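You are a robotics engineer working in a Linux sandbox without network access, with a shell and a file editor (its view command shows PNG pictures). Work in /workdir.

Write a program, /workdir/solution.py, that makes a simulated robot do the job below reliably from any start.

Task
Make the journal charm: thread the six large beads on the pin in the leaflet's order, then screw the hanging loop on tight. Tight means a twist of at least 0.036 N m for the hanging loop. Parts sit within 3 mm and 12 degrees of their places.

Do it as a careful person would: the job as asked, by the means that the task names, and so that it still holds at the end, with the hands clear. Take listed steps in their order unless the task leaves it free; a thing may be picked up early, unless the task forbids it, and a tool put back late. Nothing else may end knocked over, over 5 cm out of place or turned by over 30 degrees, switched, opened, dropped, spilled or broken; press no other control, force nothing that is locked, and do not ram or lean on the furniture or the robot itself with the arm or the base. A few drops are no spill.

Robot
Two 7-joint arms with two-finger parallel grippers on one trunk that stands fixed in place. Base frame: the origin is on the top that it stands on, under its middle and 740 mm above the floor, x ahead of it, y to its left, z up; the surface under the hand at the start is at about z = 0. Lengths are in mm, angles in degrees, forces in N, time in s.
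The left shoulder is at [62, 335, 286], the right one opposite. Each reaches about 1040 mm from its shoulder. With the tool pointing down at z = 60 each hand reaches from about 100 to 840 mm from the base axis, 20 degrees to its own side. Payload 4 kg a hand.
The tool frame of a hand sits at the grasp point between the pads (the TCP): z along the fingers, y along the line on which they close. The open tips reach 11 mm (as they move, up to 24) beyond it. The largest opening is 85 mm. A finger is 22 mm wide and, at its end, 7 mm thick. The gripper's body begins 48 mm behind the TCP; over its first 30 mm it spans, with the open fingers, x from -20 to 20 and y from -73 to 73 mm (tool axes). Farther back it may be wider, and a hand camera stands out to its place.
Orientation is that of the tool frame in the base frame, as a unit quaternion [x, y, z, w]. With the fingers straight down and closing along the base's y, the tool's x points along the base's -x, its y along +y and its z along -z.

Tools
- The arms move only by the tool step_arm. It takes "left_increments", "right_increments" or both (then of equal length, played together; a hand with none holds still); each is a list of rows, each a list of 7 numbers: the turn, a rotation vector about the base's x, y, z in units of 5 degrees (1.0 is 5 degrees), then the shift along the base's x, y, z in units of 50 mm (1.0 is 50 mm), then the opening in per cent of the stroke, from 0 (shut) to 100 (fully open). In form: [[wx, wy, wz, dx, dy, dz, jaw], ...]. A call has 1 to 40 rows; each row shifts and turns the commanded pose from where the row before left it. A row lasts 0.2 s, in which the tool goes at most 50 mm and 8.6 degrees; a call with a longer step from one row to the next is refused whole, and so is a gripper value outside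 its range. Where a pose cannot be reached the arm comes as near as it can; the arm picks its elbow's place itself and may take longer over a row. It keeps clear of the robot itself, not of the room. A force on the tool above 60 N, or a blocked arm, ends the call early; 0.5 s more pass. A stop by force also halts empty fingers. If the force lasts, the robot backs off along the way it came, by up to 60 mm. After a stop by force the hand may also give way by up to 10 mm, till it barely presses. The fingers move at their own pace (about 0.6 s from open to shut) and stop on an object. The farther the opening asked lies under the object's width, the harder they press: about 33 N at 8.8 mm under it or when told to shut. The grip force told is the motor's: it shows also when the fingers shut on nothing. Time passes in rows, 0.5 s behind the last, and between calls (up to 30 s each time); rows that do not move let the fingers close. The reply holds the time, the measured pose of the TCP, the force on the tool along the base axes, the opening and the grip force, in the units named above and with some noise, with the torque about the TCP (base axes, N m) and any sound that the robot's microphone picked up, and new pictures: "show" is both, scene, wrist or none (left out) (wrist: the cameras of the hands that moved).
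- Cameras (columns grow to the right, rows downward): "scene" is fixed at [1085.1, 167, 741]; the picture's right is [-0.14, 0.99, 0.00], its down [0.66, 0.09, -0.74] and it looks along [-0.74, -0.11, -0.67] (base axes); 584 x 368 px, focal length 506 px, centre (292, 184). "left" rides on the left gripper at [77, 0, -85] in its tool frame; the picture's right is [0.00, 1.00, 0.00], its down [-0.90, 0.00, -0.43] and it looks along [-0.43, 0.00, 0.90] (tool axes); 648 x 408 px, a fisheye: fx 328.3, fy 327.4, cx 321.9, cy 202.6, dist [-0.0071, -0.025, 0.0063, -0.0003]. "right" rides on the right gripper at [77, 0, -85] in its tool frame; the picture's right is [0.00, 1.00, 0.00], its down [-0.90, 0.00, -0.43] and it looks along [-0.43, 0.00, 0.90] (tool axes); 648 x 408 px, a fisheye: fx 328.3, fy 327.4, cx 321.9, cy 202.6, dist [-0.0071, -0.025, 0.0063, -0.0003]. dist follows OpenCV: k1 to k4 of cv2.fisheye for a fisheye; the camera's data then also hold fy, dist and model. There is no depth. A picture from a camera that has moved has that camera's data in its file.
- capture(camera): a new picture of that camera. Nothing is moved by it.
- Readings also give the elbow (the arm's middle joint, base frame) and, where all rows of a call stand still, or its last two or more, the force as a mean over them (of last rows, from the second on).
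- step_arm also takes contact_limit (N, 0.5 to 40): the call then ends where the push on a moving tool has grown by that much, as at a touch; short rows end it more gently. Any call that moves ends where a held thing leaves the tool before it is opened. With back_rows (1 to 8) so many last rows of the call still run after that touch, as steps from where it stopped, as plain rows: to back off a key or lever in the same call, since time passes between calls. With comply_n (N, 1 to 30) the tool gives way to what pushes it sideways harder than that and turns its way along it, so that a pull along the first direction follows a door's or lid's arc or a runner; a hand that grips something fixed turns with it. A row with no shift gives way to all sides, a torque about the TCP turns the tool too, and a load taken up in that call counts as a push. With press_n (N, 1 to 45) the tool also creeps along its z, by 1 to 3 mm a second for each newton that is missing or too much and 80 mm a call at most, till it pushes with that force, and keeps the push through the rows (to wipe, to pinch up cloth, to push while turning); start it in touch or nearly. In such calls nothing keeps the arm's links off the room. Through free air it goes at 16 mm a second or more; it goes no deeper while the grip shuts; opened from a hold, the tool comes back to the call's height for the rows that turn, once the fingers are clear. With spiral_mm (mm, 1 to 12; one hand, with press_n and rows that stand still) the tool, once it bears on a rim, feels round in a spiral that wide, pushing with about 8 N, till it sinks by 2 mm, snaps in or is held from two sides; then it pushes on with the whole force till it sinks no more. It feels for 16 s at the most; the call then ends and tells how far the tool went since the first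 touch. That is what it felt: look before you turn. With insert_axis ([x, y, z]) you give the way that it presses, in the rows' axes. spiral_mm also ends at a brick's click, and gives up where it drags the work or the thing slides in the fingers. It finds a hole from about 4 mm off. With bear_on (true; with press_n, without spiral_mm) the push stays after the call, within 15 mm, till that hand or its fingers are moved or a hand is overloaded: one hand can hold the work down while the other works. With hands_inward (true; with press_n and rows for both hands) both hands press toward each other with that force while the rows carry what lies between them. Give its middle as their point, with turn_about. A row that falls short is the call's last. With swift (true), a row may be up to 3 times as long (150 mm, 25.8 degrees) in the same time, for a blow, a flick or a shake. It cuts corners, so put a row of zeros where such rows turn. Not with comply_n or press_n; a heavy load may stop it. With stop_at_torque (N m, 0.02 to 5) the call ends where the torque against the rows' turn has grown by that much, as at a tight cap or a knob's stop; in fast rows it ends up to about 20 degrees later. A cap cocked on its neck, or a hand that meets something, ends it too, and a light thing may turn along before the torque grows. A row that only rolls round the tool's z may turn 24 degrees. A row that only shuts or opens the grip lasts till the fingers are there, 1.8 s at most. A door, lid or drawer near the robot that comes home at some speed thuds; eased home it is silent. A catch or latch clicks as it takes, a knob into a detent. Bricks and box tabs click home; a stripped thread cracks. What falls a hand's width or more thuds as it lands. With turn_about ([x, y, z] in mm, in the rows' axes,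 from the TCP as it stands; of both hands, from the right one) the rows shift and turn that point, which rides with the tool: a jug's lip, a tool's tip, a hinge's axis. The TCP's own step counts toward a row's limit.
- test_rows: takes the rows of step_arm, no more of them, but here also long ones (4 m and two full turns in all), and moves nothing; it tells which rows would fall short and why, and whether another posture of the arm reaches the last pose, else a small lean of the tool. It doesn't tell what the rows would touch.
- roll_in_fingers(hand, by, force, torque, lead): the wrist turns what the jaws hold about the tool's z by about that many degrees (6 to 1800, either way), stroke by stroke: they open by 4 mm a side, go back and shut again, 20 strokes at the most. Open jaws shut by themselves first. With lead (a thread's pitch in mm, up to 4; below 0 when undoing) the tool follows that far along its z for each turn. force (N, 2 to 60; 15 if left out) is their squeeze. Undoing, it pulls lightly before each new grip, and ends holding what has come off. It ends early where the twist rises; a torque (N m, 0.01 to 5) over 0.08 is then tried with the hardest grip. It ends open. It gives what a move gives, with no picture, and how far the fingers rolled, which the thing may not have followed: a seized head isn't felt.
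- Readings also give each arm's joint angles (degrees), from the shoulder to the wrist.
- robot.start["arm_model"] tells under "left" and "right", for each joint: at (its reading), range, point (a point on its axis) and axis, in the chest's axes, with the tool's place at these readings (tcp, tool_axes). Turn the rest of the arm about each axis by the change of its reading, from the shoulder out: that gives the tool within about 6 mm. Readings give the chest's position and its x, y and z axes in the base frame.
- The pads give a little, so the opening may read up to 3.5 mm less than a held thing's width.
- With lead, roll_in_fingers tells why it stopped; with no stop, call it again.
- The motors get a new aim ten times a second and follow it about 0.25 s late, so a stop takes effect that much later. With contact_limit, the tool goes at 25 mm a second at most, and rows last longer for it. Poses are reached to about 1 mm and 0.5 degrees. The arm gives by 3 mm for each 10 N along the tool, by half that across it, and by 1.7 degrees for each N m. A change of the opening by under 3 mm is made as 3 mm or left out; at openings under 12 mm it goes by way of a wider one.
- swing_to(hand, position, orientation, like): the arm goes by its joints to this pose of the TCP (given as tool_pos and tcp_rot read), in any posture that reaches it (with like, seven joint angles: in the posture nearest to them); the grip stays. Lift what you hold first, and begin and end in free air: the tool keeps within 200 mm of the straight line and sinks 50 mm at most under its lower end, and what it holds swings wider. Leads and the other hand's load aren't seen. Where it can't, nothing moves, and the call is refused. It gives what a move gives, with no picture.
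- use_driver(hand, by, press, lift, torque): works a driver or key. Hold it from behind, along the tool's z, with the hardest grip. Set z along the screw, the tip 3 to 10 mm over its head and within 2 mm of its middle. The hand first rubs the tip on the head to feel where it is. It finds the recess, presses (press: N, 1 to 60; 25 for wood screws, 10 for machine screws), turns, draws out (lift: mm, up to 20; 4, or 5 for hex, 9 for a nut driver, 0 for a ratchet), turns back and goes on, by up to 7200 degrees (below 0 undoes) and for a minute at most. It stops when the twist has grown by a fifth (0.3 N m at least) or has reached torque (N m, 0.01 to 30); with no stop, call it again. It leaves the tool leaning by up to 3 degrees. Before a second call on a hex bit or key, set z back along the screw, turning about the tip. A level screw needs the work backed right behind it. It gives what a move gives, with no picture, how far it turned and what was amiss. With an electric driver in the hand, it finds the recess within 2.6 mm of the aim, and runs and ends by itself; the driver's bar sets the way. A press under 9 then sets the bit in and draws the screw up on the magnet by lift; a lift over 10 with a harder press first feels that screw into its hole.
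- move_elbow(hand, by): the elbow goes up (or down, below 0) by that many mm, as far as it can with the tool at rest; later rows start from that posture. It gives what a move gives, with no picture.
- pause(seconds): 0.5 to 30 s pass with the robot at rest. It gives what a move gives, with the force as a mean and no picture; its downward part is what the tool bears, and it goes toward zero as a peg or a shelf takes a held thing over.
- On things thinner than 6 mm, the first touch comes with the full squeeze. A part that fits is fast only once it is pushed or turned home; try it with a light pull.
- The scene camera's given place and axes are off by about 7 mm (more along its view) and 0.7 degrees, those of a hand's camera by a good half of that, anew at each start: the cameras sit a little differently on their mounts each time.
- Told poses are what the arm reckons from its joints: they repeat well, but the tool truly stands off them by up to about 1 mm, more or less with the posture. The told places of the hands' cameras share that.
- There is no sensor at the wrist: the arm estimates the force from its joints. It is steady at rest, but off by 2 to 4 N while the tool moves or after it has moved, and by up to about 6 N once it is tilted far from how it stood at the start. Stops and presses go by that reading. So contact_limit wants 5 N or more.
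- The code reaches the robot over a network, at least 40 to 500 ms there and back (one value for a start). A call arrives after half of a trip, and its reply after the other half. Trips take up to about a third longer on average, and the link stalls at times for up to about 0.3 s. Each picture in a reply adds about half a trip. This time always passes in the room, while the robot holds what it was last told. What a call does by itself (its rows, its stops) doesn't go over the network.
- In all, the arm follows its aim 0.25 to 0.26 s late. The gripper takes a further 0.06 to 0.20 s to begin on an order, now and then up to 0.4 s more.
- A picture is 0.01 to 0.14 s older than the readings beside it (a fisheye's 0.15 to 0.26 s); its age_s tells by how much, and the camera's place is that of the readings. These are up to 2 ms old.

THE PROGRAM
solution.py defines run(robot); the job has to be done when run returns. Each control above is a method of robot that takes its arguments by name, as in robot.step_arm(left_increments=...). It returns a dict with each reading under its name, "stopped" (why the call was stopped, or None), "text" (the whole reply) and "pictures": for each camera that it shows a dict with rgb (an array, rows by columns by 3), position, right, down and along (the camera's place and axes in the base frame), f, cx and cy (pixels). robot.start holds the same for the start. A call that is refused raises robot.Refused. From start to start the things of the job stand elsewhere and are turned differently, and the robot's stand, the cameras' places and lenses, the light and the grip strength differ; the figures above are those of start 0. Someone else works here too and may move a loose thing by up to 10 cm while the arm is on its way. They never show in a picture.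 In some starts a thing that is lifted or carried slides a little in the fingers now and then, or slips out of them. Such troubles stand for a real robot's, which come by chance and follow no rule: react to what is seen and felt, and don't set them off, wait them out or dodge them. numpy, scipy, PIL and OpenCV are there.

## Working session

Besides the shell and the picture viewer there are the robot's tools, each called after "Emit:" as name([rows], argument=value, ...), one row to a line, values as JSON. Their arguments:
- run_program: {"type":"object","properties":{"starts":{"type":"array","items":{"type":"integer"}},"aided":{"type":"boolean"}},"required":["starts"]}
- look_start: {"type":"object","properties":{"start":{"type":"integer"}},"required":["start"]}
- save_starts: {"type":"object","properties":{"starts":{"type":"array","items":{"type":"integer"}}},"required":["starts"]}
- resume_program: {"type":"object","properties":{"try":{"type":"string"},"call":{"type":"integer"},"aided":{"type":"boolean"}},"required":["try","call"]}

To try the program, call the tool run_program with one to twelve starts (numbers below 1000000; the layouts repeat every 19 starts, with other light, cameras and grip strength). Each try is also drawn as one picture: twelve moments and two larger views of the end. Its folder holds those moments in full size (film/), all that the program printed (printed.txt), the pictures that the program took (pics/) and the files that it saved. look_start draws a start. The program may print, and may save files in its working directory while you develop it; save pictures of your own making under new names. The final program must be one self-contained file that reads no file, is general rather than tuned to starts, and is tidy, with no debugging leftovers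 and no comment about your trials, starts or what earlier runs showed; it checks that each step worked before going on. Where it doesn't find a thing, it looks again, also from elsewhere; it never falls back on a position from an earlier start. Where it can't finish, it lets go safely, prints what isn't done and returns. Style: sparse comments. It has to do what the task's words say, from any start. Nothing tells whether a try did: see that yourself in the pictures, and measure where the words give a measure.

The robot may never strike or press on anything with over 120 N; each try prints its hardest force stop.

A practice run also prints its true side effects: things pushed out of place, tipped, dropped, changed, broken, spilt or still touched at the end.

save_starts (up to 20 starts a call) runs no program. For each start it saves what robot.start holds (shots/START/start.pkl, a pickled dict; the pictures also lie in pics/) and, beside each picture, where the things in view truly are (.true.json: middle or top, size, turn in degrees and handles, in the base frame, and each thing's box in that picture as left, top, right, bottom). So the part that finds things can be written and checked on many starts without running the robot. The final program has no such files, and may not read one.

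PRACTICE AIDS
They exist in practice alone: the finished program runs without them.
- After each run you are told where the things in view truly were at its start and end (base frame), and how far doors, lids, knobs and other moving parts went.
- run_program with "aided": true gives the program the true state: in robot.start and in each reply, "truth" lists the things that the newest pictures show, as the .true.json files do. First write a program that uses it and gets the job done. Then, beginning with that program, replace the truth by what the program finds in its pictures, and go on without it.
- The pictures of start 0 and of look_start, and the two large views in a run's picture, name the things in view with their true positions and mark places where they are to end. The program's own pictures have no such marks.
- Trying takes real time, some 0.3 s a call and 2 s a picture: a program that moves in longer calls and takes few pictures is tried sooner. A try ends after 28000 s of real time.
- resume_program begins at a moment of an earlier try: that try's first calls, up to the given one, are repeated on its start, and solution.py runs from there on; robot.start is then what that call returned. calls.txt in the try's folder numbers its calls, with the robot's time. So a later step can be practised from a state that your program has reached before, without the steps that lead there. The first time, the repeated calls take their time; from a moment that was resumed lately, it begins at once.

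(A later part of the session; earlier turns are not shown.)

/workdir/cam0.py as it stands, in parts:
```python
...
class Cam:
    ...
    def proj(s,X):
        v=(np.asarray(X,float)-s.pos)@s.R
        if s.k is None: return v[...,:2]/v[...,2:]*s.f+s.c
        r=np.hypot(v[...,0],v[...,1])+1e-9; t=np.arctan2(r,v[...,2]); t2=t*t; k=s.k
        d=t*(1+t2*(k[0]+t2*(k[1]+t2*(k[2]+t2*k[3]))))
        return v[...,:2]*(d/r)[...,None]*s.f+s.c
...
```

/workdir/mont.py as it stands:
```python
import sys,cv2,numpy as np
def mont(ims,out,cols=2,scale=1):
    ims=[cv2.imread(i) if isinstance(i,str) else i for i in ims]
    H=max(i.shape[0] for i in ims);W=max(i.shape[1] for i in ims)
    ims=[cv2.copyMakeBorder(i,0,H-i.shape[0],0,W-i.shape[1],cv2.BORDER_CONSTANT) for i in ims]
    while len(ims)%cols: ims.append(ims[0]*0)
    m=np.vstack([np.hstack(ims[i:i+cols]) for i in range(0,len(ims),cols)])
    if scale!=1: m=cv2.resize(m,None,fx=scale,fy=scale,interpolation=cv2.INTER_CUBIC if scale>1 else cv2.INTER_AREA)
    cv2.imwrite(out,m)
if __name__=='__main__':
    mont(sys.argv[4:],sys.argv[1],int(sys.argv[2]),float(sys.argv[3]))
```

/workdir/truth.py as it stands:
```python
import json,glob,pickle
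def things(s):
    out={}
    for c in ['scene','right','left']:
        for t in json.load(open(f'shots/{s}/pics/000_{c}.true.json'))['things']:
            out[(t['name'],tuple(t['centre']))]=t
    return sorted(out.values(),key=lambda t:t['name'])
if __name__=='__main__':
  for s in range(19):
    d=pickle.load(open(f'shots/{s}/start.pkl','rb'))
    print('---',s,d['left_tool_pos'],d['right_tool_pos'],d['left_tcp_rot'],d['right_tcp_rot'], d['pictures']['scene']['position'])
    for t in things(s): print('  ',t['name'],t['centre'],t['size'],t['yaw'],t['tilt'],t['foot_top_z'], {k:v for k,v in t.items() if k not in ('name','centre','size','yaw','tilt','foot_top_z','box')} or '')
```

```bash
cd /workdir && python truth.py; python mont.py pics/m.png 2 1 start0/pics/000_scene.png start0/pics/000_right.png start0/pics/000_left.png runs/002_start0/p000_leaflet.png
```

```text
--- 0 [335.5, 169.2, 370.1] [445.7, -113.7, 308.1] [-0.001, 1.0, -0.001, 0.0] [-0.002, 1.0, 0.0, 0.001] [1085.1  167.   741. ]
   charm pin [500.0, 45.0, 67.0] [18.0, 10.0, 116.0] 180.0 0 [9.0, 125.0] 
   cork coaster [353.0, 101.0, 3.0] [173.0, 173.0, 6.0] -146.0 0 [0.0, 6.0] 
   cork coaster [665.0, 45.0, 3.0] [173.0, 173.0, 6.0] -180.0 0 [0.0, 6.0] 
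   hanging loop [539.0, -65.0, 6.0] [12.0, 12.0, 23.0] 53.0 90 [-1.0, 13.0] 
   large black bead [470.0, 165.0, 5.0] [16.0, 16.0, 9.0] 42.0 0 [0.0, 9.0] 
   large blue bead [383.0, 174.0, 12.0] [13.0, 13.0, 12.0] 34.0 0 [6.0, 18.0] 
   large cream bead [428.0, -99.0, 8.0] [19.0, 19.0, 16.0] 104.0 0 [0.0, 16.0] 
   large red bead [559.0, -5.0, 8.0] [15.0, 15.0, 15.0] -151.0 0 [0.0, 15.0] 
   large teal bead [593.0, 248.0, 7.0] [17.0, 17.0, 14.0] -166.0 0 [0.0, 14.0] 
   large yellow bead [473.0, -46.0, 6.0] [15.0, 15.0, 12.0] -123.0 0 [0.0, 12.0] 
   leaflet [458.0, -335.0, 133.0] [420.0, 193.0, 265.0] -180.0 0 [0.0, 265.0] 
   small red bead [625.0, 75.0, 11.0] [10.0, 10.0, 10.0] 180.0 0 [6.0, 16.0] 
   small teal bead [396.0, 99.0, 11.0] [10.0, 10.0, 10.0] -146.0 0 [6.0, 16.0] 
--- 1 [502.9, 295.1, 266.4] [443.5, -121.7, 310.2] [0.0, 1.0, 0.0, 0.0] [0.001, 1.0, 0.001, 0.0] [977.2 318.2 906.6]
   charm pin [500.0, 45.0, 67.0] [18.0, 10.0, 116.0] 180.0 0 [9.0, 125.0] 
   cork coaster [332.0, 108.0, 3.0] [173.0, 173.0, 6.0] 164.0 0 [0.0, 6.0] 
   cork coaster [697.0, 21.0, 3.0] [173.0, 173.0, 6.0] -174.0 0 [0.0, 6.0] 
   hanging loop [639.0, -55.0, 11.0] [12.0, 12.0, 23.0] 155.0 0 [0.0, 23.0] 
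   large black bead [724.0, 95.0, 11.0] [16.0, 16.0, 9.0] -85.0 0 [6.0, 15.0] 
   large blue bead [547.0, 177.0, 6.0] [13.0, 13.0, 12.0] 148.0 0 [0.0, 12.0] 
   large cream bead [483.0, -95.0, 8.0] [19.0, 19.0, 16.0] -49.0 0 [0.0, 16.0] 
   large red bead [492.0, -47.0, 8.0] [15.0, 15.0, 15.0] 105.0 0 [0.0, 15.0] 
   large teal bead [285.0, 125.0, 13.0] [17.0, 17.0, 14.0] 97.0 0 [6.0, 20.0] 
   large yellow bead [632.0, 10.0, 12.0] [15.0, 15.0, 12.0] 70.0 0 [6.0, 18.0] 
   leaflet [609.0, -303.0, 133.0] [420.0, 193.0, 265.0] 177.0 0 [0.0, 265.0] 
   small red bead [654.0, 47.0, 11.0] [10.0, 10.0, 10.0] -174.0 0 [6.0, 16.0] 
   small teal bead [359.0, 74.0, 11.0] [10.0, 10.0, 10.0] 164.0 0 [6.0, 16.0] 
--- 2 [478.0, 258.3, 294.2] [451.5, -86.7, 299.3] [0.0, 1.0, 0.0, 0.0] [0.0, 1.0, 0.0, 0.0] [1275.5  112.4  616.3]
   charm pin [500.0, 45.0, 67.0] [18.0, 10.0, 116.0] 180.0 0 [9.0, 125.0] 
   cork coaster [326.0, 83.0, 3.0] [173.0, 173.0, 6.0] -164.0 0 [0.0, 6.0] 
   cork coaster [662.0, -21.0, 3.0] [173.0, 173.0, 6.0] 168.0 0 [0.0, 6.0] 
   hanging loop [586.0, 182.0, 6.0] [12.0, 12.0, 23.0] 124.0 90 [0.0, 12.0] 
   large black bead [279.0, -89.0, 5.0] [16.0, 16.0, 9.0] -106.0 0 [0.0, 9.0] 
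   large blue bead [516.0, 160.0, 6.0] [13.0, 13.0, 12.0] -127.0 0 [0.0, 12.0] 
   large cream bead [569.0, 123.0, 8.0] [19.0, 19.0, 16.0] 126.0 0 [0.0, 16.0] 
   large red bead [552.0, -56.0, 8.0] [15.0, 15.0, 15.0] 161.0 180 [0.0, 15.0] 
   large teal bead [271.0, 71.0, 13.0] [17.0, 17.0, 14.0] -123.0 0 [6.0, 20.0] 
   large yellow bead [521.0, -17.0, 6.0] [15.0, 15.0, 12.0] -177.0 0 [0.0, 12.0] 
   leaflet [575.0, -314.0, 133.0] [420.0, 193.0, 265.0] 168.0 0 [0.0, 265.0] 
   small red bead [629.0, 16.0, 11.0] [10.0, 10.0, 10.0] 168.0 0 [6.0, 16.0] 
   small teal bead [366.0, 69.0, 11.0] [10.0, 10.0, 10.0] -164.0 0 [6.0, 16.0] 
--- 3 [501.9, 404.9, 291.9] [456.7, -57.2, 276.1] [0.002, 1.0, -0.001, 0.002] [0.0, 1.0, 0.0, 0.001] [1139.7  627.8  598.6]
   charm pin [500.0, 45.0, 67.0] [18.0, 10.0, 116.0] 180.0 0 [9.0, 125.0] 
   cork coaster [348.0, 145.0, 3.0] [173.0, 173.0, 6.0] 160.0 0 [0.0, 6.0] 
   cork coaster [665.0, 45.0, 3.0] [173.0, 173.0, 6.0] 180.0 0 [0.0, 6.0] 
   hanging loop [419.0, -17.0, 6.0] [12.0, 12.0, 23.0] -70.0 90 [0.0, 12.0] 
   large black bead [443.0, 162.0, 8.0] [16.0, 16.0, 9.0] 93.0 90 [-3.0, 19.0] 
   large blue bead [487.0, 189.0, 6.0] [13.0, 13.0, 12.0] 19.0 0 [0.0, 12.0] 
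   large cream bead [531.0, 137.0, 8.0] [19.0, 19.0, 16.0] -151.0 0 [0.0, 16.0] 
   large red bead [798.0, 116.0, 8.0] [15.0, 15.0, 15.0] -50.0 0 [0.0, 15.0] 
   large teal bead [547.0, -75.0, 7.0] [17.0, 17.0, 14.0] -160.0 0 [0.0, 14.0] 
   large yellow bead [458.0, -82.0, 6.0] [15.0, 15.0, 12.0] 173.0 0 [0.0, 12.0] 
   leaflet [434.0, -227.0, 133.0] [420.0, 193.0, 265.0] -180.0 0 [0.0, 265.0] 
   small red bead [625.0, 75.0, 11.0] [10.0, 10.0, 10.0] 180.0 0 [6.0, 16.0] 
   small teal bead [373.0, 110.0, 11.0] [10.0, 10.0, 10.0] 160.0 0 [6.0, 16.0] 
--- 4 [429.8, 163.1, 299.9] [362.8, -101.2, 369.0] [0.0, 1.0, 0.0, 0.0] [0.001, 1.0, 0.001, 0.0] [1180.9  139.6  672.2]
   charm pin [500.0, 45.0, 67.0] [18.0, 10.0, 116.0] 180.0 0 [9.0, 125.0] 
   cork coaster [335.0, 45.0, 3.0] [173.0, 173.0, 6.0] 180.0 0 [0.0, 6.0] 
   cork coaster [660.0, 115.0, 3.0] [173.0, 173.0, 6.0] -174.0 0 [0.0, 6.0] 
   hanging loop [711.0, 105.0, 12.0] [12.0, 12.0, 23.0] -137.0 90 [6.0, 18.0] 
   large black bead [478.0, -99.0, 5.0] [16.0, 16.0, 9.0] 7.0 0 [0.0, 9.0] 
   large blue bead [522.0, 154.0, 6.0] [13.0, 13.0, 12.0] 26.0 0 [0.0, 12.0] 
   large cream bead [265.0, -109.0, 8.0] [19.0, 19.0, 16.0] -129.0 0 [0.0, 16.0] 
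   large red bead [489.0, 194.0, 8.0] [15.0, 15.0, 15.0] -119.0 0 [0.0, 15.0] 
   large teal bead [519.0, -47.0, 7.0] [17.0, 17.0, 14.0] 84.0 0 [0.0, 14.0] 
   large yellow bead [576.0, 4.0, 6.0] [15.0, 15.0, 12.0] -166.0 0 [0.0, 12.0] 
   leaflet [505.0, -331.0, 133.0] [420.0, 193.0, 265.0] 175.0 0 [0.0, 265.0] 
   small red bead [617.0, 141.0, 11.0] [10.0, 10.0, 10.0] -174.0 0 [6.0, 16.0] 
   small teal bead [370.0, 20.0, 11.0] [10.0, 10.0, 10.0] 180.0 0 [6.0, 16.0] 
--- 5 [358.3, 113.6, 367.2] [483.1, -249.7, 269.5] [0.001, 1.0, 0.0, 0.0] [0.0, 1.0, 0.0, 0.001] [ -84.8 -100.   954.4]
   charm pin [205.0, 100.0, 67.0] [18.0, 10.0, 116.0] -90.0 0 [9.0, 125.0] 
   cork coaster [205.0, 265.0, 3.0] [173.0, 173.0, 6.0] -90.0 0 [0.0, 6.0] 
   glue stick [600.0, -430.0, 49.0] [25.0, 24.0, 97.0] -90.0 0 [0.0, 97.0] 
   hanging loop [346.0, 294.0, 6.0] [12.0, 12.0, 23.0] 110.0 90 [0.0, 12.0] 
   large black bead [188.0, -124.0, 11.0] [16.0, 16.0, 9.0] 148.0 0 [6.0, 15.0] 
   large blue bead [414.0, -84.0, 6.0] [13.0, 13.0, 12.0] -63.0 0 [0.0, 12.0] 
   large cream bead [305.0, -217.0, 8.0] [19.0, 19.0, 16.0] 65.0 0 [0.0, 16.0] 
   large red bead [366.0, 196.0, 8.0] [15.0, 15.0, 15.0] 105.0 0 [0.0, 15.0] 
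   large teal bead [58.0, 150.0, 7.0] [17.0, 17.0, 14.0] 30.0 0 [0.0, 14.0] 
   large yellow bead [4.0, 211.0, 6.0] [15.0, 15.0, 12.0] -125.0 0 [0.0, 12.0] 
   leaflet [593.0, -14.0, 133.0] [420.0, 193.0, 265.0] -84.0 0 [0.0, 265.0] 
   small red bead [175.0, 225.0, 11.0] [10.0, 10.0, 10.0] -90.0 0 [6.0, 16.0] 
   small teal bead [178.0, -40.0, 11.0] [10.0, 10.0, 10.0] -88.0 0 [6.0, 16.0] 
--- 6 [543.2, -20.2, 287.4] [480.7, -442.1, 277.5] [0.0, 1.0, -0.001, 0.0] [0.0, 1.0, 0.0, 0.0] [164.3 745.7 533.7]
   charm pin [255.0, -50.0, 67.0] [18.0, 10.0, 116.0] -90.0 0 [9.0, 125.0] 
   cork coaster [258.0, -260.0, 3.0] [173.0, 173.0, 6.0] -114.0 0 [0.0, 6.0] 
   cork coaster [255.0, 115.0, 3.0] [173.0, 173.0, 6.0] -90.0 0 [0.0, 6.0] 
   glue stick [650.0, -580.0, 49.0] [25.0, 24.0, 97.0] -90.0 0 [0.0, 97.0] 
   hanging loop [325.0, -86.0, 6.0] [12.0, 12.0, 23.0] 142.0 90 [0.0, 12.0] 
   large black bead [178.0, -280.0, 11.0] [16.0, 16.0, 9.0] 43.0 0 [6.0, 15.0] 
   large blue bead [331.0, -32.0, 6.0] [13.0, 13.0, 12.0] -116.0 0 [0.0, 12.0] 
   large cream bead [411.0, -162.0, 8.0] [19.0, 19.0, 16.0] 44.0 0 [0.0, 16.0] 
   large red bead [149.0, -28.0, 8.0] [15.0, 15.0, 15.0] -118.0 0 [0.0, 15.0] 
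   large teal bead [269.0, -140.0, 7.0] [17.0, 17.0, 14.0] 140.0 0 [0.0, 14.0] 
   large yellow bead [378.0, 49.0, 6.0] [15.0, 15.0, 12.0] 78.0 0 [0.0, 12.0] 
   leaflet [631.0, 72.0, 133.0] [420.0, 193.0, 265.0] -94.0 0 [0.0, 265.0] 
   small red bead [225.0, 75.0, 11.0] [10.0, 10.0, 10.0] -90.0 0 [6.0, 16.0] 
   small teal bead [295.0, -239.0, 11.0] [10.0, 10.0, 10.0] -114.0 0 [6.0, 16.0] 
--- 7 [424.8, 176.1, 274.3] [425.4, -175.8, 371.5] [0.0, 1.0, 0.0, 0.0] [0.0, 1.0, 0.001, 0.0] [954.3 280.  798.4]
   charm pin [500.0, 45.0, 67.0] [18.0, 10.0, 116.0] 180.0 0 [9.0, 125.0] 
   cork coaster [335.0, 45.0, 3.0] [173.0, 173.0, 6.0] -180.0 0 [0.0, 6.0] 
   cork coaster [665.0, 45.0, 3.0] [173.0, 173.0, 6.0] -180.0 0 [0.0, 6.0] 
   hanging loop [521.0, -135.0, 6.0] [12.0, 12.0, 23.0] 102.0 90 [-1.0, 13.0] 
   large black bead [389.0, 207.0, 5.0] [16.0, 16.0, 9.0] -31.0 0 [0.0, 9.0] 
   large blue bead [564.0, -117.0, 6.0] [13.0, 13.0, 12.0] 1.0 0 [0.0, 12.0] 
   large cream bead [266.0, -85.0, 8.0] [19.0, 19.0, 16.0] -137.0 0 [0.0, 16.0] 
   large red bead [461.0, 144.0, 8.0] [15.0, 15.0, 15.0] -88.0 0 [0.0, 15.0] 
   large teal bead [445.0, -72.0, 7.0] [17.0, 17.0, 14.0] -139.0 0 [0.0, 14.0] 
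   large yellow bead [565.0, 186.0, 6.0] [15.0, 15.0, 12.0] 15.0 0 [0.0, 12.0] 
   leaflet [460.0, -298.0, 133.0] [420.0, 193.0, 265.0] -171.0 0 [0.0, 265.0] 
   small red bead [625.0, 75.0, 11.0] [10.0, 10.0, 10.0] 180.0 0 [6.0, 16.0] 
   small teal bead [370.0, 20.0, 11.0] [10.0, 10.0, 10.0] -180.0 0 [6.0, 16.0] 
--- 8 [364.0, 93.7, 339.5] [474.6, -266.0, 280.3] [0.0, 1.0, 0.0, -0.001] [0.002, 1.0, 0.0, 0.001] [-284.1 -429.5  777.7]
   charm pin [255.0, 0.0, 67.0] [18.0, 10.0, 116.0] -90.0 0 [9.0, 125.0] 
   cork coaster [296.0, 163.0, 3.0] [173.0, 173.0, 6.0] -82.0 0 [0.0, 6.0] 
   cork coaster [264.0, -149.0, 3.0] [173.0, 173.0, 6.0] -88.0 0 [0.0, 6.0] 
   glue stick [650.0, -530.0, 49.0] [25.0, 24.0, 97.0] -90.0 0 [0.0, 97.0] 
   hanging loop [120.0, 50.0, 6.0] [12.0, 12.0, 23.0] 121.0 90 [0.0, 12.0] 
   large black bead [324.0, -182.0, 11.0] [16.0, 16.0, 9.0] -94.0 0 [6.0, 15.0] 
   large blue bead [163.0, 16.0, 6.0] [13.0, 13.0, 12.0] -18.0 0 [0.0, 12.0] 
   large cream bead [391.0, -90.0, 8.0] [19.0, 19.0, 16.0] -104.0 0 [0.0, 16.0] 
   large red bead [265.0, 219.0, 14.0] [15.0, 15.0, 15.0] 65.0 0 [6.0, 21.0] 
   large teal bead [389.0, -18.0, 7.0] [17.0, 17.0, 14.0] 80.0 0 [0.0, 14.0] 
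   large yellow bead [232.0, -81.0, 12.0] [15.0, 15.0, 12.0] -93.0 0 [6.0, 18.0] 
   leaflet [541.0, 115.0, 133.0] [420.0, 193.0, 265.0] -90.0 0 [0.0, 265.0] 
   small red bead [271.0, 120.0, 11.0] [10.0, 10.0, 10.0] -82.0 0 [6.0, 16.0] 
   small teal bead [288.0, -113.0, 11.0] [10.0, 10.0, 10.0] -88.0 0 [6.0, 16.0] 
--- 9 [494.0, 316.4, 330.4] [368.4, -75.3, 341.0] [0.0, 1.0, 0.0, 0.001] [-0.001, 1.0, 0.001, 0.001] [1163.6  355.6  668.1]
   charm pin [500.0, 45.0, 67.0] [18.0, 10.0, 116.0] 180.0 0 [9.0, 125.0] 
   cork coaster [307.0, -19.0, 3.0] [173.0, 173.0, 6.0] -153.0 0 [0.0, 6.0] 
   cork coaster [683.0, 141.0, 3.0] [173.0, 173.0, 6.0] 170.0 0 [0.0, 6.0] 
   hanging loop [299.0, 24.0, 12.0] [12.0, 12.0, 23.0] 43.0 90 [6.0, 18.0] 
   large black bead [524.0, -41.0, 5.0] [16.0, 16.0, 9.0] -48.0 0 [0.0, 9.0] 
   large blue bead [328.0, 223.0, 6.0] [13.0, 13.0, 12.0] 171.0 0 [0.0, 12.0] 
   large cream bead [432.0, -15.0, 8.0] [19.0, 19.0, 16.0] 94.0 0 [0.0, 16.0] 
   large red bead [691.0, 125.0, 14.0] [15.0, 15.0, 15.0] -40.0 0 [6.0, 21.0] 
   large teal bead [567.0, -9.0, 7.0] [17.0, 17.0, 14.0] 96.0 0 [0.0, 14.0] 
   large yellow bead [509.0, 119.0, 6.0] [15.0, 15.0, 12.0] -179.0 0 [0.0, 12.0] 
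   leaflet [514.0, -270.0, 133.0] [420.0, 193.0, 265.0] 174.0 0 [0.0, 265.0] 
   small red bead [649.0, 177.0, 11.0] [10.0, 10.0, 10.0] 170.0 0 [6.0, 16.0] 
   small teal bead [350.0, -25.0, 11.0] [10.0, 10.0, 10.0] -153.0 0 [6.0, 16.0] 
--- 10 [499.5, 214.7, 292.3] [428.6, -167.6, 324.6] [0.002, 1.0, 0.0, 0.0] [0.001, 1.0, 0.001, 0.0] [-55.5 366.3 703.1]
   charm pin [500.0, 45.0, 67.0] [18.0, 10.0, 116.0] 180.0 0 [9.0, 125.0] 
   cork coaster [597.0, 160.0, 3.0] [173.0, 173.0, 6.0] 177.0 0 [0.0, 6.0] 
   cork coaster [335.0, 45.0, 3.0] [173.0, 173.0, 6.0] -180.0 0 [0.0, 6.0] 
   hanging loop [709.0, -97.0, 6.0] [12.0, 12.0, 23.0] -142.0 90 [0.0, 12.0] 
   large black bead [472.0, 137.0, 5.0] [16.0, 16.0, 9.0] -47.0 0 [0.0, 9.0] 
   large blue bead [523.0, -119.0, 6.0] [13.0, 13.0, 12.0] -169.0 0 [0.0, 12.0] 
   large cream bead [566.0, 29.0, 8.0] [19.0, 19.0, 16.0] -50.0 0 [0.0, 16.0] 
   large red bead [559.0, -14.0, 8.0] [15.0, 15.0, 15.0] -27.0 0 [0.0, 15.0] 
   large teal bead [517.0, 153.0, 13.0] [17.0, 17.0, 14.0] 33.0 0 [6.0, 20.0] 
   large yellow bead [362.0, -75.0, 6.0] [15.0, 15.0, 12.0] -171.0 0 [0.0, 12.0] 
   leaflet [468.0, -297.0, 133.0] [420.0, 193.0, 265.0] 177.0 0 [0.0, 265.0] 
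   small red bead [559.0, 193.0, 11.0] [10.0, 10.0, 10.0] 177.0 0 [6.0, 16.0] 
   small teal bead [370.0, 20.0, 11.0] [10.0, 10.0, 10.0] -180.0 0 [6.0, 16.0] 
--- 11 [412.5, 203.2, 365.0] [441.4, -128.9, 331.9] [0.0, 1.0, -0.001, 0.0] [0.0, 1.0, 0.0, 0.0] [-26.  693.1 390.3]
   charm pin [500.0, 45.0, 67.0] [18.0, 10.0, 116.0] 180.0 0 [9.0, 125.0] 
   cork coaster [294.0, 60.0, 3.0] [173.0, 173.0, 6.0] 166.0 0 [0.0, 6.0] 
   cork coaster [665.0, 45.0, 3.0] [173.0, 173.0, 6.0] 180.0 0 [0.0, 6.0] 
   hanging loop [784.0, 85.0, 6.0] [12.0, 12.0, 23.0] -146.0 90 [0.0, 12.0] 
   large black bead [330.0, -94.0, 5.0] [16.0, 16.0, 9.0] 92.0 0 [0.0, 9.0] 
   large blue bead [569.0, 163.0, 6.0] [13.0, 13.0, 12.0] 39.0 0 [0.0, 12.0] 
   large cream bead [241.0, 49.0, 14.0] [19.0, 19.0, 16.0] -159.0 0 [6.0, 22.0] 
   large red bead [463.0, -15.0, 8.0] [15.0, 15.0, 15.0] 83.0 0 [0.0, 15.0] 
   large teal bead [276.0, 83.0, 13.0] [17.0, 17.0, 14.0] 42.0 0 [6.0, 20.0] 
   large yellow bead [522.0, -133.0, 6.0] [15.0, 15.0, 12.0] -11.0 0 [0.0, 12.0] 
   leaflet [544.0, -313.0, 133.0] [420.0, 193.0, 265.0] 172.0 0 [0.0, 265.0] 
   small teal bead [322.0, 28.0, 11.0] [10.0, 10.0, 10.0] 166.0 0 [6.0, 16.0] 
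--- 12 [449.3, 604.0, 300.6] [375.0, 28.8, 303.2] [-0.001, 1.0, 0.0, 0.0] [0.0, 1.0, 0.0, 0.0] [-224.4 -306.7  847.9]
   charm pin [205.0, 150.0, 67.0] [18.0, 10.0, 116.0] -90.0 0 [9.0, 125.0] 
   cork coaster [205.0, -15.0, 3.0] [173.0, 173.0, 6.0] -90.0 0 [0.0, 6.0] 
   cork coaster [205.0, 315.0, 3.0] [173.0, 173.0, 6.0] -90.0 0 [0.0, 6.0] 
   hanging loop [407.0, 278.0, 6.0] [12.0, 12.0, 23.0] -22.0 90 [-1.0, 13.0] 
   large black bead [122.0, 80.0, 5.0] [16.0, 16.0, 9.0] -81.0 0 [0.0, 9.0] 
   large blue bead [135.0, 188.0, 6.0] [13.0, 13.0, 12.0] 167.0 0 [0.0, 12.0] 
   large cream bead [273.0, -137.0, 8.0] [19.0, 19.0, 16.0] -167.0 0 [0.0, 16.0] 
   large red bead [286.0, 155.0, 8.0] [15.0, 15.0, 15.0] 61.0 0 [0.0, 15.0] 
   large teal bead [373.0, -24.0, 7.0] [17.0, 17.0, 14.0] -95.0 0 [0.0, 14.0] 
   large yellow bead [125.0, 124.0, 6.0] [15.0, 15.0, 12.0] 21.0 0 [0.0, 12.0] 
   leaflet [515.0, 22.0, 133.0] [420.0, 193.0, 265.0] -95.0 0 [0.0, 265.0] 
   small red bead [175.0, 275.0, 11.0] [10.0, 10.0, 10.0] -90.0 0 [6.0, 16.0] 
   small teal bead [230.0, 20.0, 11.0] [10.0, 10.0, 10.0] -90.0 0 [6.0, 16.0] 
   thread spool [600.0, 680.0, 22.0] [28.0, 28.0, 43.0] -90.0 0 [0.0, 43.0] 
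--- 13 [407.2, 213.4, 374.0] [409.4, -209.5, 329.6] [0.0, 1.0, 0.0, 0.0] [0.0, 1.0, 0.0, 0.0] [-68.2 327.1 607.5]
   charm pin [450.0, 95.0, 67.0] [18.0, 10.0, 116.0] 180.0 0 [9.0, 125.0] 
   cork coaster [285.0, 95.0, 3.0] [173.0, 173.0, 6.0] -180.0 0 [0.0, 6.0] 
   cork coaster [597.0, 158.0, 3.0] [173.0, 173.0, 6.0] 175.0 0 [0.0, 6.0] 
   hanging loop [546.0, 10.0, 6.0] [12.0, 12.0, 23.0] -113.0 90 [0.0, 12.0] 
   large black bead [367.0, -46.0, 5.0] [16.0, 16.0, 9.0] -129.0 0 [0.0, 9.0] 
   large blue bead [461.0, -2.0, 6.0] [13.0, 13.0, 12.0] -84.0 0 [0.0, 12.0] 
   large cream bead [492.0, -86.0, 8.0] [19.0, 19.0, 16.0] -147.0 0 [0.0, 16.0] 
   large red bead [576.0, 226.0, 14.0] [15.0, 15.0, 15.0] -116.0 0 [6.0, 21.0] 
   large teal bead [542.0, -125.0, 7.0] [17.0, 17.0, 14.0] 168.0 0 [0.0, 14.0] 
   large yellow bead [437.0, -72.0, 6.0] [15.0, 15.0, 12.0] 113.0 0 [0.0, 12.0] 
   leaflet [565.0, -268.0, 133.0] [420.0, 193.0, 265.0] -179.0 0 [0.0, 265.0] 
   small red bead [559.0, 191.0, 11.0] [10.0, 10.0, 10.0] 175.0 0 [6.0, 16.0] 
   small teal bead [320.0, 70.0, 11.0] [10.0, 10.0, 10.0] -180.0 0 [6.0, 16.0] 
--- 14 [454.8, 296.9, 362.3] [432.4, -156.0, 348.7] [-0.001, 1.0, 0.0, 0.0] [0.0, 1.0, 0.0, 0.0] [-7.000e-01 -3.604e+02  8.282e+02]
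   charm pin [255.0, 50.0, 67.0] [18.0, 10.0, 116.0] -90.0 0 [9.0, 125.0] 
   cork coaster [255.0, -115.0, 3.0] [173.0, 173.0, 6.0] -90.0 0 [0.0, 6.0] 
   cork coaster [260.0, 193.0, 3.0] [173.0, 173.0, 6.0] -95.0 0 [0.0, 6.0] 
   hanging loop [252.0, 112.0, 12.0] [12.0, 12.0, 23.0] -20.0 90 [6.0, 18.0] 
   large black bead [363.0, -98.0, 5.0] [16.0, 16.0, 9.0] -91.0 0 [0.0, 9.0] 
   large blue bead [206.0, 92.0, 6.0] [13.0, 13.0, 12.0] -155.0 180 [0.0, 12.0] 
   large cream bead [365.0, -21.0, 8.0] [19.0, 19.0, 16.0] -35.0 0 [0.0, 16.0] 
   large red bead [251.0, 262.0, 14.0] [15.0, 15.0, 15.0] 135.0 0 [6.0, 21.0] 
   large teal bead [109.0, 176.0, 7.0] [17.0, 17.0, 14.0] 110.0 0 [0.0, 14.0] 
   large yellow bead [154.0, 320.0, 6.0] [15.0, 15.0, 12.0] -17.0 0 [0.0, 12.0] 
   leaflet [532.0, 145.0, 133.0] [420.0, 193.0, 265.0] -86.0 0 [0.0, 265.0] 
   small red bead [227.0, 156.0, 11.0] [10.0, 10.0, 10.0] -95.0 0 [6.0, 16.0] 
   small teal bead [280.0, -80.0, 11.0] [10.0, 10.0, 10.0] -90.0 0 [6.0, 16.0] 
--- 15 [384.4, 252.6, 360.0] [361.8, -102.9, 353.5] [0.0, 1.0, 0.0, 0.001] [0.002, 1.0, 0.001, 0.001] [849.7 681.6 673.6]
   charm pin [500.0, 45.0, 67.0] [18.0, 10.0, 116.0] 180.0 0 [9.0, 125.0] 
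   cork coaster [345.0, 98.0, 3.0] [173.0, 173.0, 6.0] 163.0 0 [0.0, 6.0] 
   hanging loop [676.0, 185.0, 12.0] [12.0, 12.0, 23.0] 172.0 90 [6.0, 18.0] 
   large black bead [281.0, 97.0, 11.0] [16.0, 16.0, 9.0] 101.0 0 [6.0, 15.0] 
   large blue bead [608.0, -49.0, 6.0] [13.0, 13.0, 12.0] 131.0 0 [0.0, 12.0] 
   large cream bead [560.0, -30.0, 8.0] [19.0, 19.0, 16.0] 14.0 0 [0.0, 16.0] 
   large red bead [368.0, -67.0, 8.0] [15.0, 15.0, 15.0] -145.0 0 [0.0, 15.0] 
   large teal bead [635.0, 49.0, 13.0] [17.0, 17.0, 14.0] 22.0 0 [6.0, 20.0] 
   large yellow bead [776.0, 89.0, 6.0] [15.0, 15.0, 12.0] -75.0 0 [0.0, 12.0] 
   leaflet [626.0, -245.0, 133.0] [420.0, 193.0, 265.0] -167.0 0 [0.0, 265.0] 
   small red bead [606.0, 143.0, 11.0] [10.0, 10.0, 10.0] 171.0 0 [6.0, 16.0] 
--- 16 [429.3, 165.1, 310.7] [395.0, -235.0, 375.3] [0.0, 1.0, 0.0, 0.0] [0.0, 1.0, 0.0, 0.001] [-213.8  362.6  840. ]
   charm pin [255.0, 0.0, 67.0] [18.0, 10.0, 116.0] -90.0 0 [9.0, 125.0] 
   cork coaster [255.0, 165.0, 3.0] [173.0, 173.0, 6.0] -90.0 0 [0.0, 6.0] 
   cork coaster [255.0, -165.0, 3.0] [173.0, 173.0, 6.0] -90.0 0 [0.0, 6.0] 
   hanging loop [445.0, 44.0, 6.0] [12.0, 12.0, 23.0] -61.0 90 [0.0, 12.0] 
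   large black bead [95.0, -147.0, 5.0] [16.0, 16.0, 9.0] -137.0 0 [0.0, 9.0] 
   large blue bead [290.0, -51.0, 6.0] [13.0, 13.0, 12.0] -19.0 0 [0.0, 12.0] 
   large cream bead [160.0, 16.0, 8.0] [19.0, 19.0, 16.0] 159.0 0 [0.0, 16.0] 
   large red bead [350.0, -12.0, 8.0] [15.0, 15.0, 15.0] 61.0 0 [0.0, 15.0] 
   large teal bead [201.0, 2.0, 8.0] [17.0, 17.0, 14.0] -14.0 46 [-4.0, 20.0] 
   large yellow bead [180.0, -35.0, 6.0] [15.0, 15.0, 12.0] 134.0 0 [0.0, 12.0] 
   leaflet [635.0, 27.0, 133.0] [420.0, 193.0, 265.0] -87.0 0 [0.0, 265.0] 
   small red bead [225.0, 125.0, 11.0] [10.0, 10.0, 10.0] -90.0 0 [6.0, 16.0] 
   small teal bead [280.0, -130.0, 11.0] [10.0, 10.0, 10.0] -90.0 0 [6.0, 16.0] 
--- 17 [454.9, 297.8, 349.4] [429.4, -165.1, 273.1] [0.002, 1.0, 0.0, 0.0] [0.0, 1.0, 0.0, 0.001] [-144.9  318.6  805. ]
   charm pin [500.0, 45.0, 67.0] [18.0, 10.0, 116.0] 180.0 0 [9.0, 125.0] 
   cork coaster [305.0, -20.0, 3.0] [173.0, 173.0, 6.0] -165.0 0 [0.0, 6.0] 
   cork coaster [665.0, 45.0, 3.0] [173.0, 173.0, 6.0] 180.0 0 [0.0, 6.0] 
   hanging loop [569.0, -122.0, 6.0] [12.0, 12.0, 23.0] 15.0 90 [0.0, 12.0] 
   large black bead [222.0, 181.0, 5.0] [16.0, 16.0, 9.0] 95.0 0 [0.0, 9.0] 
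   large blue bead [361.0, 213.0, 6.0] [13.0, 13.0, 12.0] 129.0 0 [0.0, 12.0] 
   large cream bead [349.0, -92.0, 14.0] [19.0, 19.0, 16.0] -177.0 0 [6.0, 22.0] 
   large red bead [485.0, -24.0, 8.0] [15.0, 15.0, 15.0] 56.0 0 [0.0, 15.0] 
   large teal bead [469.0, -92.0, 7.0] [17.0, 17.0, 14.0] 123.0 0 [0.0, 14.0] 
   large yellow bead [493.0, 140.0, 6.0] [15.0, 15.0, 12.0] -93.0 0 [0.0, 12.0] 
   leaflet [536.0, -311.0, 133.0] [420.0, 193.0, 265.0] -173.0 0 [0.0, 265.0] 
   small red bead [625.0, 75.0, 11.0] [10.0, 10.0, 10.0] 180.0 0 [6.0, 16.0] 
   small teal bead [346.0, -35.0, 11.0] [10.0, 10.0, 10.0] -165.0 0 [6.0, 16.0] 
--- 18 [473.5, 330.4, 367.0] [443.9, -119.4, 303.4] [-0.001, 1.0, 0.0, 0.001] [0.001, 1.0, 0.0, 0.0] [ 24.  339.2 830.6]
   charm pin [400.0, 45.0, 67.0] [18.0, 10.0, 116.0] 180.0 0 [9.0, 125.0] 
   cork coaster [565.0, 45.0, 3.0] [173.0, 173.0, 6.0] -180.0 0 [0.0, 6.0] 
   hanging loop [289.0, -9.0, 6.0] [12.0, 12.0, 23.0] 79.0 90 [0.0, 12.0] 
   large black bead [262.0, -51.0, 5.0] [16.0, 16.0, 9.0] 14.0 0 [0.0, 9.0] 
   large blue bead [230.0, 166.0, 12.0] [13.0, 13.0, 12.0] -155.0 0 [6.0, 18.0] 
   large cream bead [387.0, 168.0, 8.0] [19.0, 19.0, 16.0] 144.0 0 [0.0, 16.0] 
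   large red bead [690.0, 181.0, 8.0] [15.0, 15.0, 15.0] 67.0 0 [0.0, 15.0] 
   large teal bead [300.0, 171.0, 13.0] [17.0, 17.0, 14.0] 161.0 0 [6.0, 20.0] 
   large yellow bead [377.0, -70.0, 6.0] [15.0, 15.0, 12.0] 13.0 0 [0.0, 12.0] 
   leaflet [509.0, -206.0, 133.0] [420.0, 193.0, 265.0] -179.0 0 [0.0, 265.0] 
   small red bead [525.0, 75.0, 11.0] [10.0, 10.0, 10.0] 180.0 0 [6.0, 16.0] 
   small teal bead [269.0, 135.0, 11.0] [10.0, 10.0, 10.0] -165.0 0 [6.0, 16.0] [ WARN:0@0.033] global loadsave.cpp:275 findDecoder imread_('runs/002_start0/p000_leaflet.png'): can't open/read file: check file path/integrity
Traceback (most recent call last):
  File "/workdir/mont.py", line 11, in <module>
    mont(sys.argv[4:],sys.argv[1],int(sys.argv[2]),float(sys.argv[3]))
    ~~~~^^^^^^^^^^^^^^^^^^^^^^^^^^^^^^^^^^^^^^^^^^^^^^^^^^^^^^^^^^^^^^
  File "/workdir/mont.py", line 4, in mont
    H=max(i.shape[0] for i in ims);W=max(i.shape[1] for i in ims)
  File "/workdir/mont.py", line 4, in <genexpr>
    H=max(i.shape[0] for i in ims);W=max(i.shape[1] for i in ims)
          ^^^^^^^
AttributeError: 'NoneType' object has no attribute 'shape'
```

View /workdir/pics/m.png

```text
The path /workdir/pics/m.png does not exist. Please provide a valid path.
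```

```bash
cd /workdir && ls runs/002_start0 runs/005_start1 runs/009_start1| head -150; python - <<'E'
import pickle,cv2
from mont import mont
P=pickle.load(open('runs/002_start0/p000_leaflet.pkl','rb'))[0]
mont(['start0/pics/000_scene.png','start0/pics/000_right.png','start0/pics/000_left.png',P['rgb'][:,:,::-1].copy()],'pics/m.png',2,1.2)
E
```

```text
runs/002_start0:
calls.txt
film
film.png
p000_leaflet.pkl
p001_hanging.pkl
p002_loop53.pkl
p003_loop143.pkl
p004_loop-37.pkl
p005_black.pkl
p006_teal.pkl
p007_cream.pkl
p008_red.pkl
p009_blue.pkl
p010_yellow.pkl
p011_pin.pkl
p012_pin.pkl
p013_pin.pkl
pics
printed.txt
solution.py

runs/005_start1:
calls.txt
film
film.png
p000_pre.pkl
p000_pre.png
p001_grip.pkl
p001_grip.png
p002_hover.pkl
p002_hover.png
p003_hover.pkl
p003_hover.png
p004_in.pkl
p004_in.png
p005_in.pkl
p005_in.png
p006_in.pkl
p006_in.png
p007_in.pkl
p007_in.png
p008_in.pkl
p008_in.png
p009_in.pkl
p009_in.png
p010_in.pkl
p010_in.png
p011_in.pkl
p011_in.png
p012_in.pkl
p012_in.png
p013_in.pkl
p013_in.png
p014_hover.pkl
p014_hover.png
p015_hover.pkl
p015_hover.png
p016_in.pkl
p016_in.png
p017_low.pkl
p017_low.png
p018_low.pkl
p018_low.png
p019_rel.pkl
p019_rel.png
p020_pre.pkl
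p020_pre.png
p021_grip.pkl
p021_grip.png
p022_hover.pkl
p022_hover.png
p023_hover.pkl
p023_hover.png
p024_in.pkl
p024_in.png
p025_in.pkl
p025_in.png
p026_in.pkl
p026_in.png
p027_hover.pkl
p027_hover.png
p028_hover.pkl
p028_hover.png
p029_in.pkl
p029_in.png
p030_low.pkl
p030_low.png
p031_low.pkl
p031_low.png
p032_rel.pkl
p032_rel.png
p033_pre.pkl
p033_pre.png
p034_grip.pkl
p034_grip.png
p035_hover.pkl
p035_hover.png
p036_hover.pkl
p036_hover.png
p037_on.pkl
p037_on.png
pics
printed.txt
solution.py

runs/009_start1:
calls.txt
film
film.png
mount_left.pk
mount_right.pk
p000_right.pkl
p000_right.png
p001_right.pkl
p001_right.png
p002_right.pkl
p002_right.png
p003_right.pkl
p003_right.png
p004_right.pkl
p004_right.png
p005_right.pkl
p005_right.png
p006_right.pkl
p006_right.png
p007_right.pkl
p007_right.png
p008_right.pkl
p008_right.png
p009_right.pkl
p009_right.png
p010_right.pkl
p010_right.png
p011_right.pkl
p011_right.png
p012_right.pkl
p012_right.png
p013_right.pkl
p013_right.png
p014_right.pkl
p014_right.png
p015_right.pkl
p015_right.png
p016_left.pkl
p016_left.png
p017_left.pkl
p017_left.png
p018_left.pkl
p018_left.png
```

View /workdir/pics/m.png

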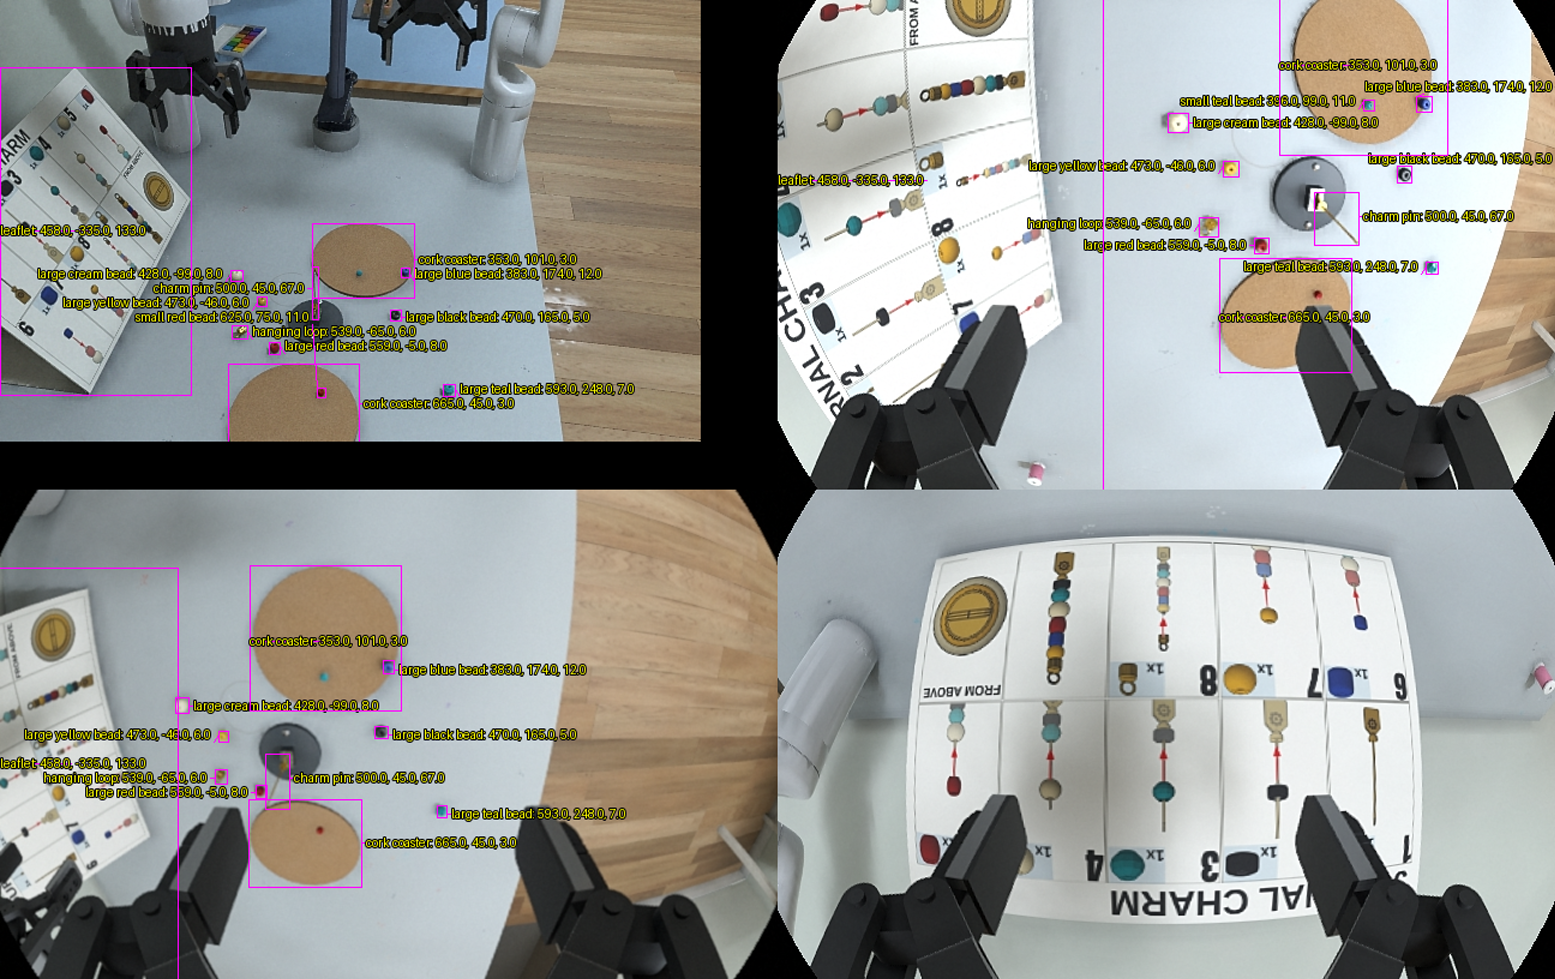

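```bash
cd /workdir && python - <<'E'
import pickle,cv2,glob
from mont import mont
from fing import *
ims=[]
for f in sorted(glob.glob('runs/002_start0/p0*.pkl'))[1:11]:
    P,l,t=pickle.load(open(f,'rb')); c=Cam(P)
    n=f.split('_')[-1][:-4]; n='loop' if 'loop' in n or 'hang' in n else n
    T=[x for x in t if n in x['name'] and 'small' not in x['name']][0]
    u=c.proj(T['centre']).astype(int); print(f,u,np.linalg.norm(c.pos-T['centre']))
    im=cv2.copyMakeBorder(c.rgb,60,60,60,60,0)[u[1]+15:u[1]+105,u[0]+15:u[0]+105,::-1]
    ims.append(cv2.resize(im,None,fx=3.4,fy=3.4,interpolation=cv2.INTER_CUBIC))
for f in ['p000_pre','p001_grip','p002_hover','p020_pre','p021_grip','p022_hover','p033_pre','p034_grip','p035_hover','p037_on']:
    P,l,t=pickle.load(open(f'runs/005_start1/{f}.pkl','rb'))
    im=P['rgb'][170:350,232:412,::-1]
    ims.append(cv2.resize(im,None,fx=1.7,fy=1.7,interpolation=cv2.INTER_CUBIC))
mont(ims,'pics/m.png',5,1)
d=pickle.load(open('shots/0/start.pkl','rb')); print(d['arm_model']['right']); print(d.keys())
E
grep -n spiral ex*.py | head
```

```text
runs/002_start0/p001_hanging.pkl [321 202] 121.93867311070758
runs/002_start0/p002_loop53.pkl [323 263] 128.9803861057952
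runs/002_start0/p003_loop143.pkl [349 215] 156.8227662044003
runs/002_start0/p004_loop-37.pkl [322 263] 130.1292050233152
runs/002_start0/p005_black.pkl [323 200] 121.41910887500369
runs/002_start0/p006_teal.pkl [371 225] 278.2827518909499
runs/002_start0/p007_cream.pkl [318 196] 122.19529450842205
runs/002_start0/p008_red.pkl [320 200] 121.35085496196555
runs/002_start0/p009_blue.pkl [323 200] 121.83915626759733
runs/002_start0/p010_yellow.pkl [320 197] 121.68870120105645
{'at': [5.78, 22.3, -34.72, 82.69, 12.81, 78.89, 139.23], 'range': [[-175.0, 175.0], [-126.0, 126.0], [-175.0, 175.0], [2.0, 145.0], [-175.0, 175.0], [-117.0, 117.0], [-175.0, 175.0]], 'point': [[60.0, -330.0, -128.3], [60.5, -335.3, 0.0], [140.6, -333.7, 194.7], [216.2, -320.7, 390.7], [366.9, -181.9, 352.1], [445.3, -113.7, 331.8], [445.5, -113.6, 164.4]], 'axis': [[0.0, 0.0, 1.0], [-0.1007, 0.9949, 0.0], [-0.3775, -0.0382, -0.9252], [-0.607, 0.7647, 0.2161], [-0.7416, -0.6428, 0.1916], [-0.6552, 0.7555, -0.0015], [-0.0018, 0.0004, 1.0]], 'slides': [False, False, False, False, False, False, False], 'tcp': [445.7, -113.7, 22.3], 'tool_axes': [[-1.0, -0.0028, -0.0018], [-0.0028, 1.0, -0.0004], [0.0018, -0.0004, -1.0]]}
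dict_keys(['stopped', 'text', 'time', 'left_tool_pos', 'left_tcp_rot', 'left_force', 'left_torque', 'left_gripper_width', 'left_grip_force', 'left_joint angles', 'left_elbow', 'right_tool_pos', 'right_tcp_rot', 'right_force', 'right_torque', 'right_gripper_width', 'right_grip_force', 'right_joint angles', 'right_elbow', 'chest position', 'chest axes', 'pictures', 'arm_model'])
```

View /workdir/pics/m.png

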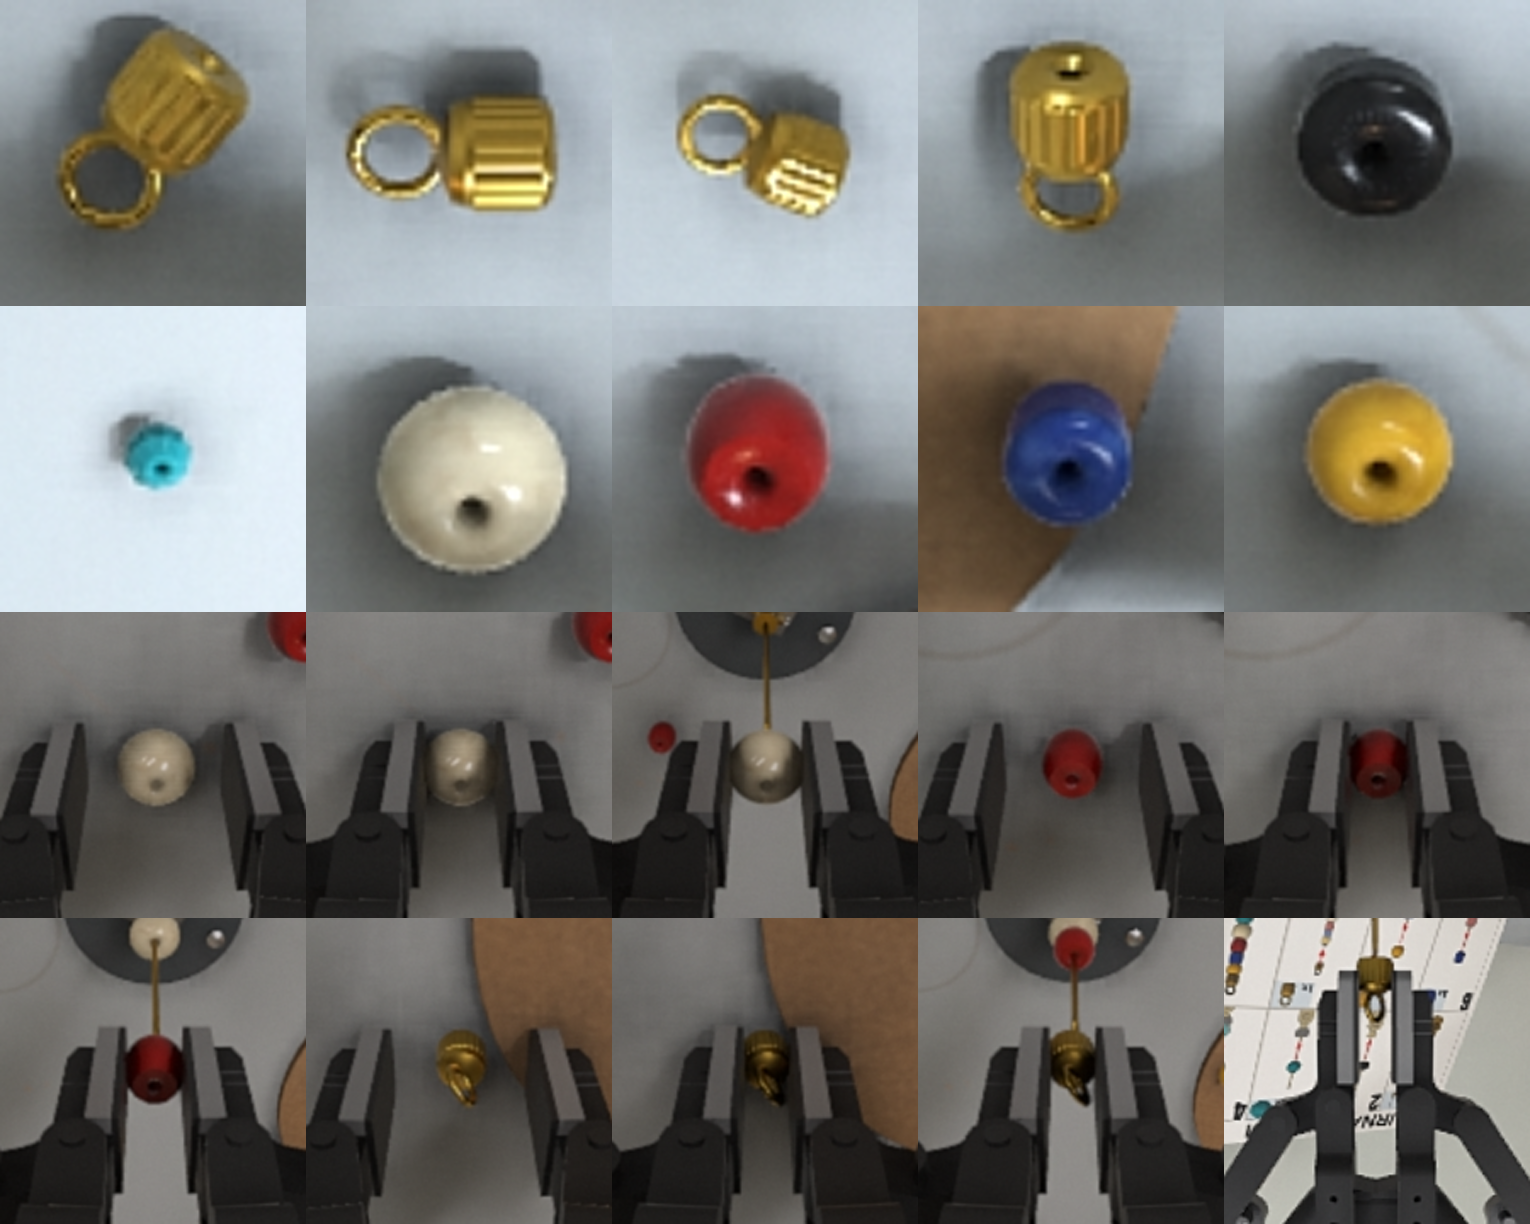

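```bash
cd /workdir && python mont.py pics/m.png 3 1 shots/{1,2,3,5,6,8,11,12,15}/pics/000_scene.png
```

```text
(no output)
```

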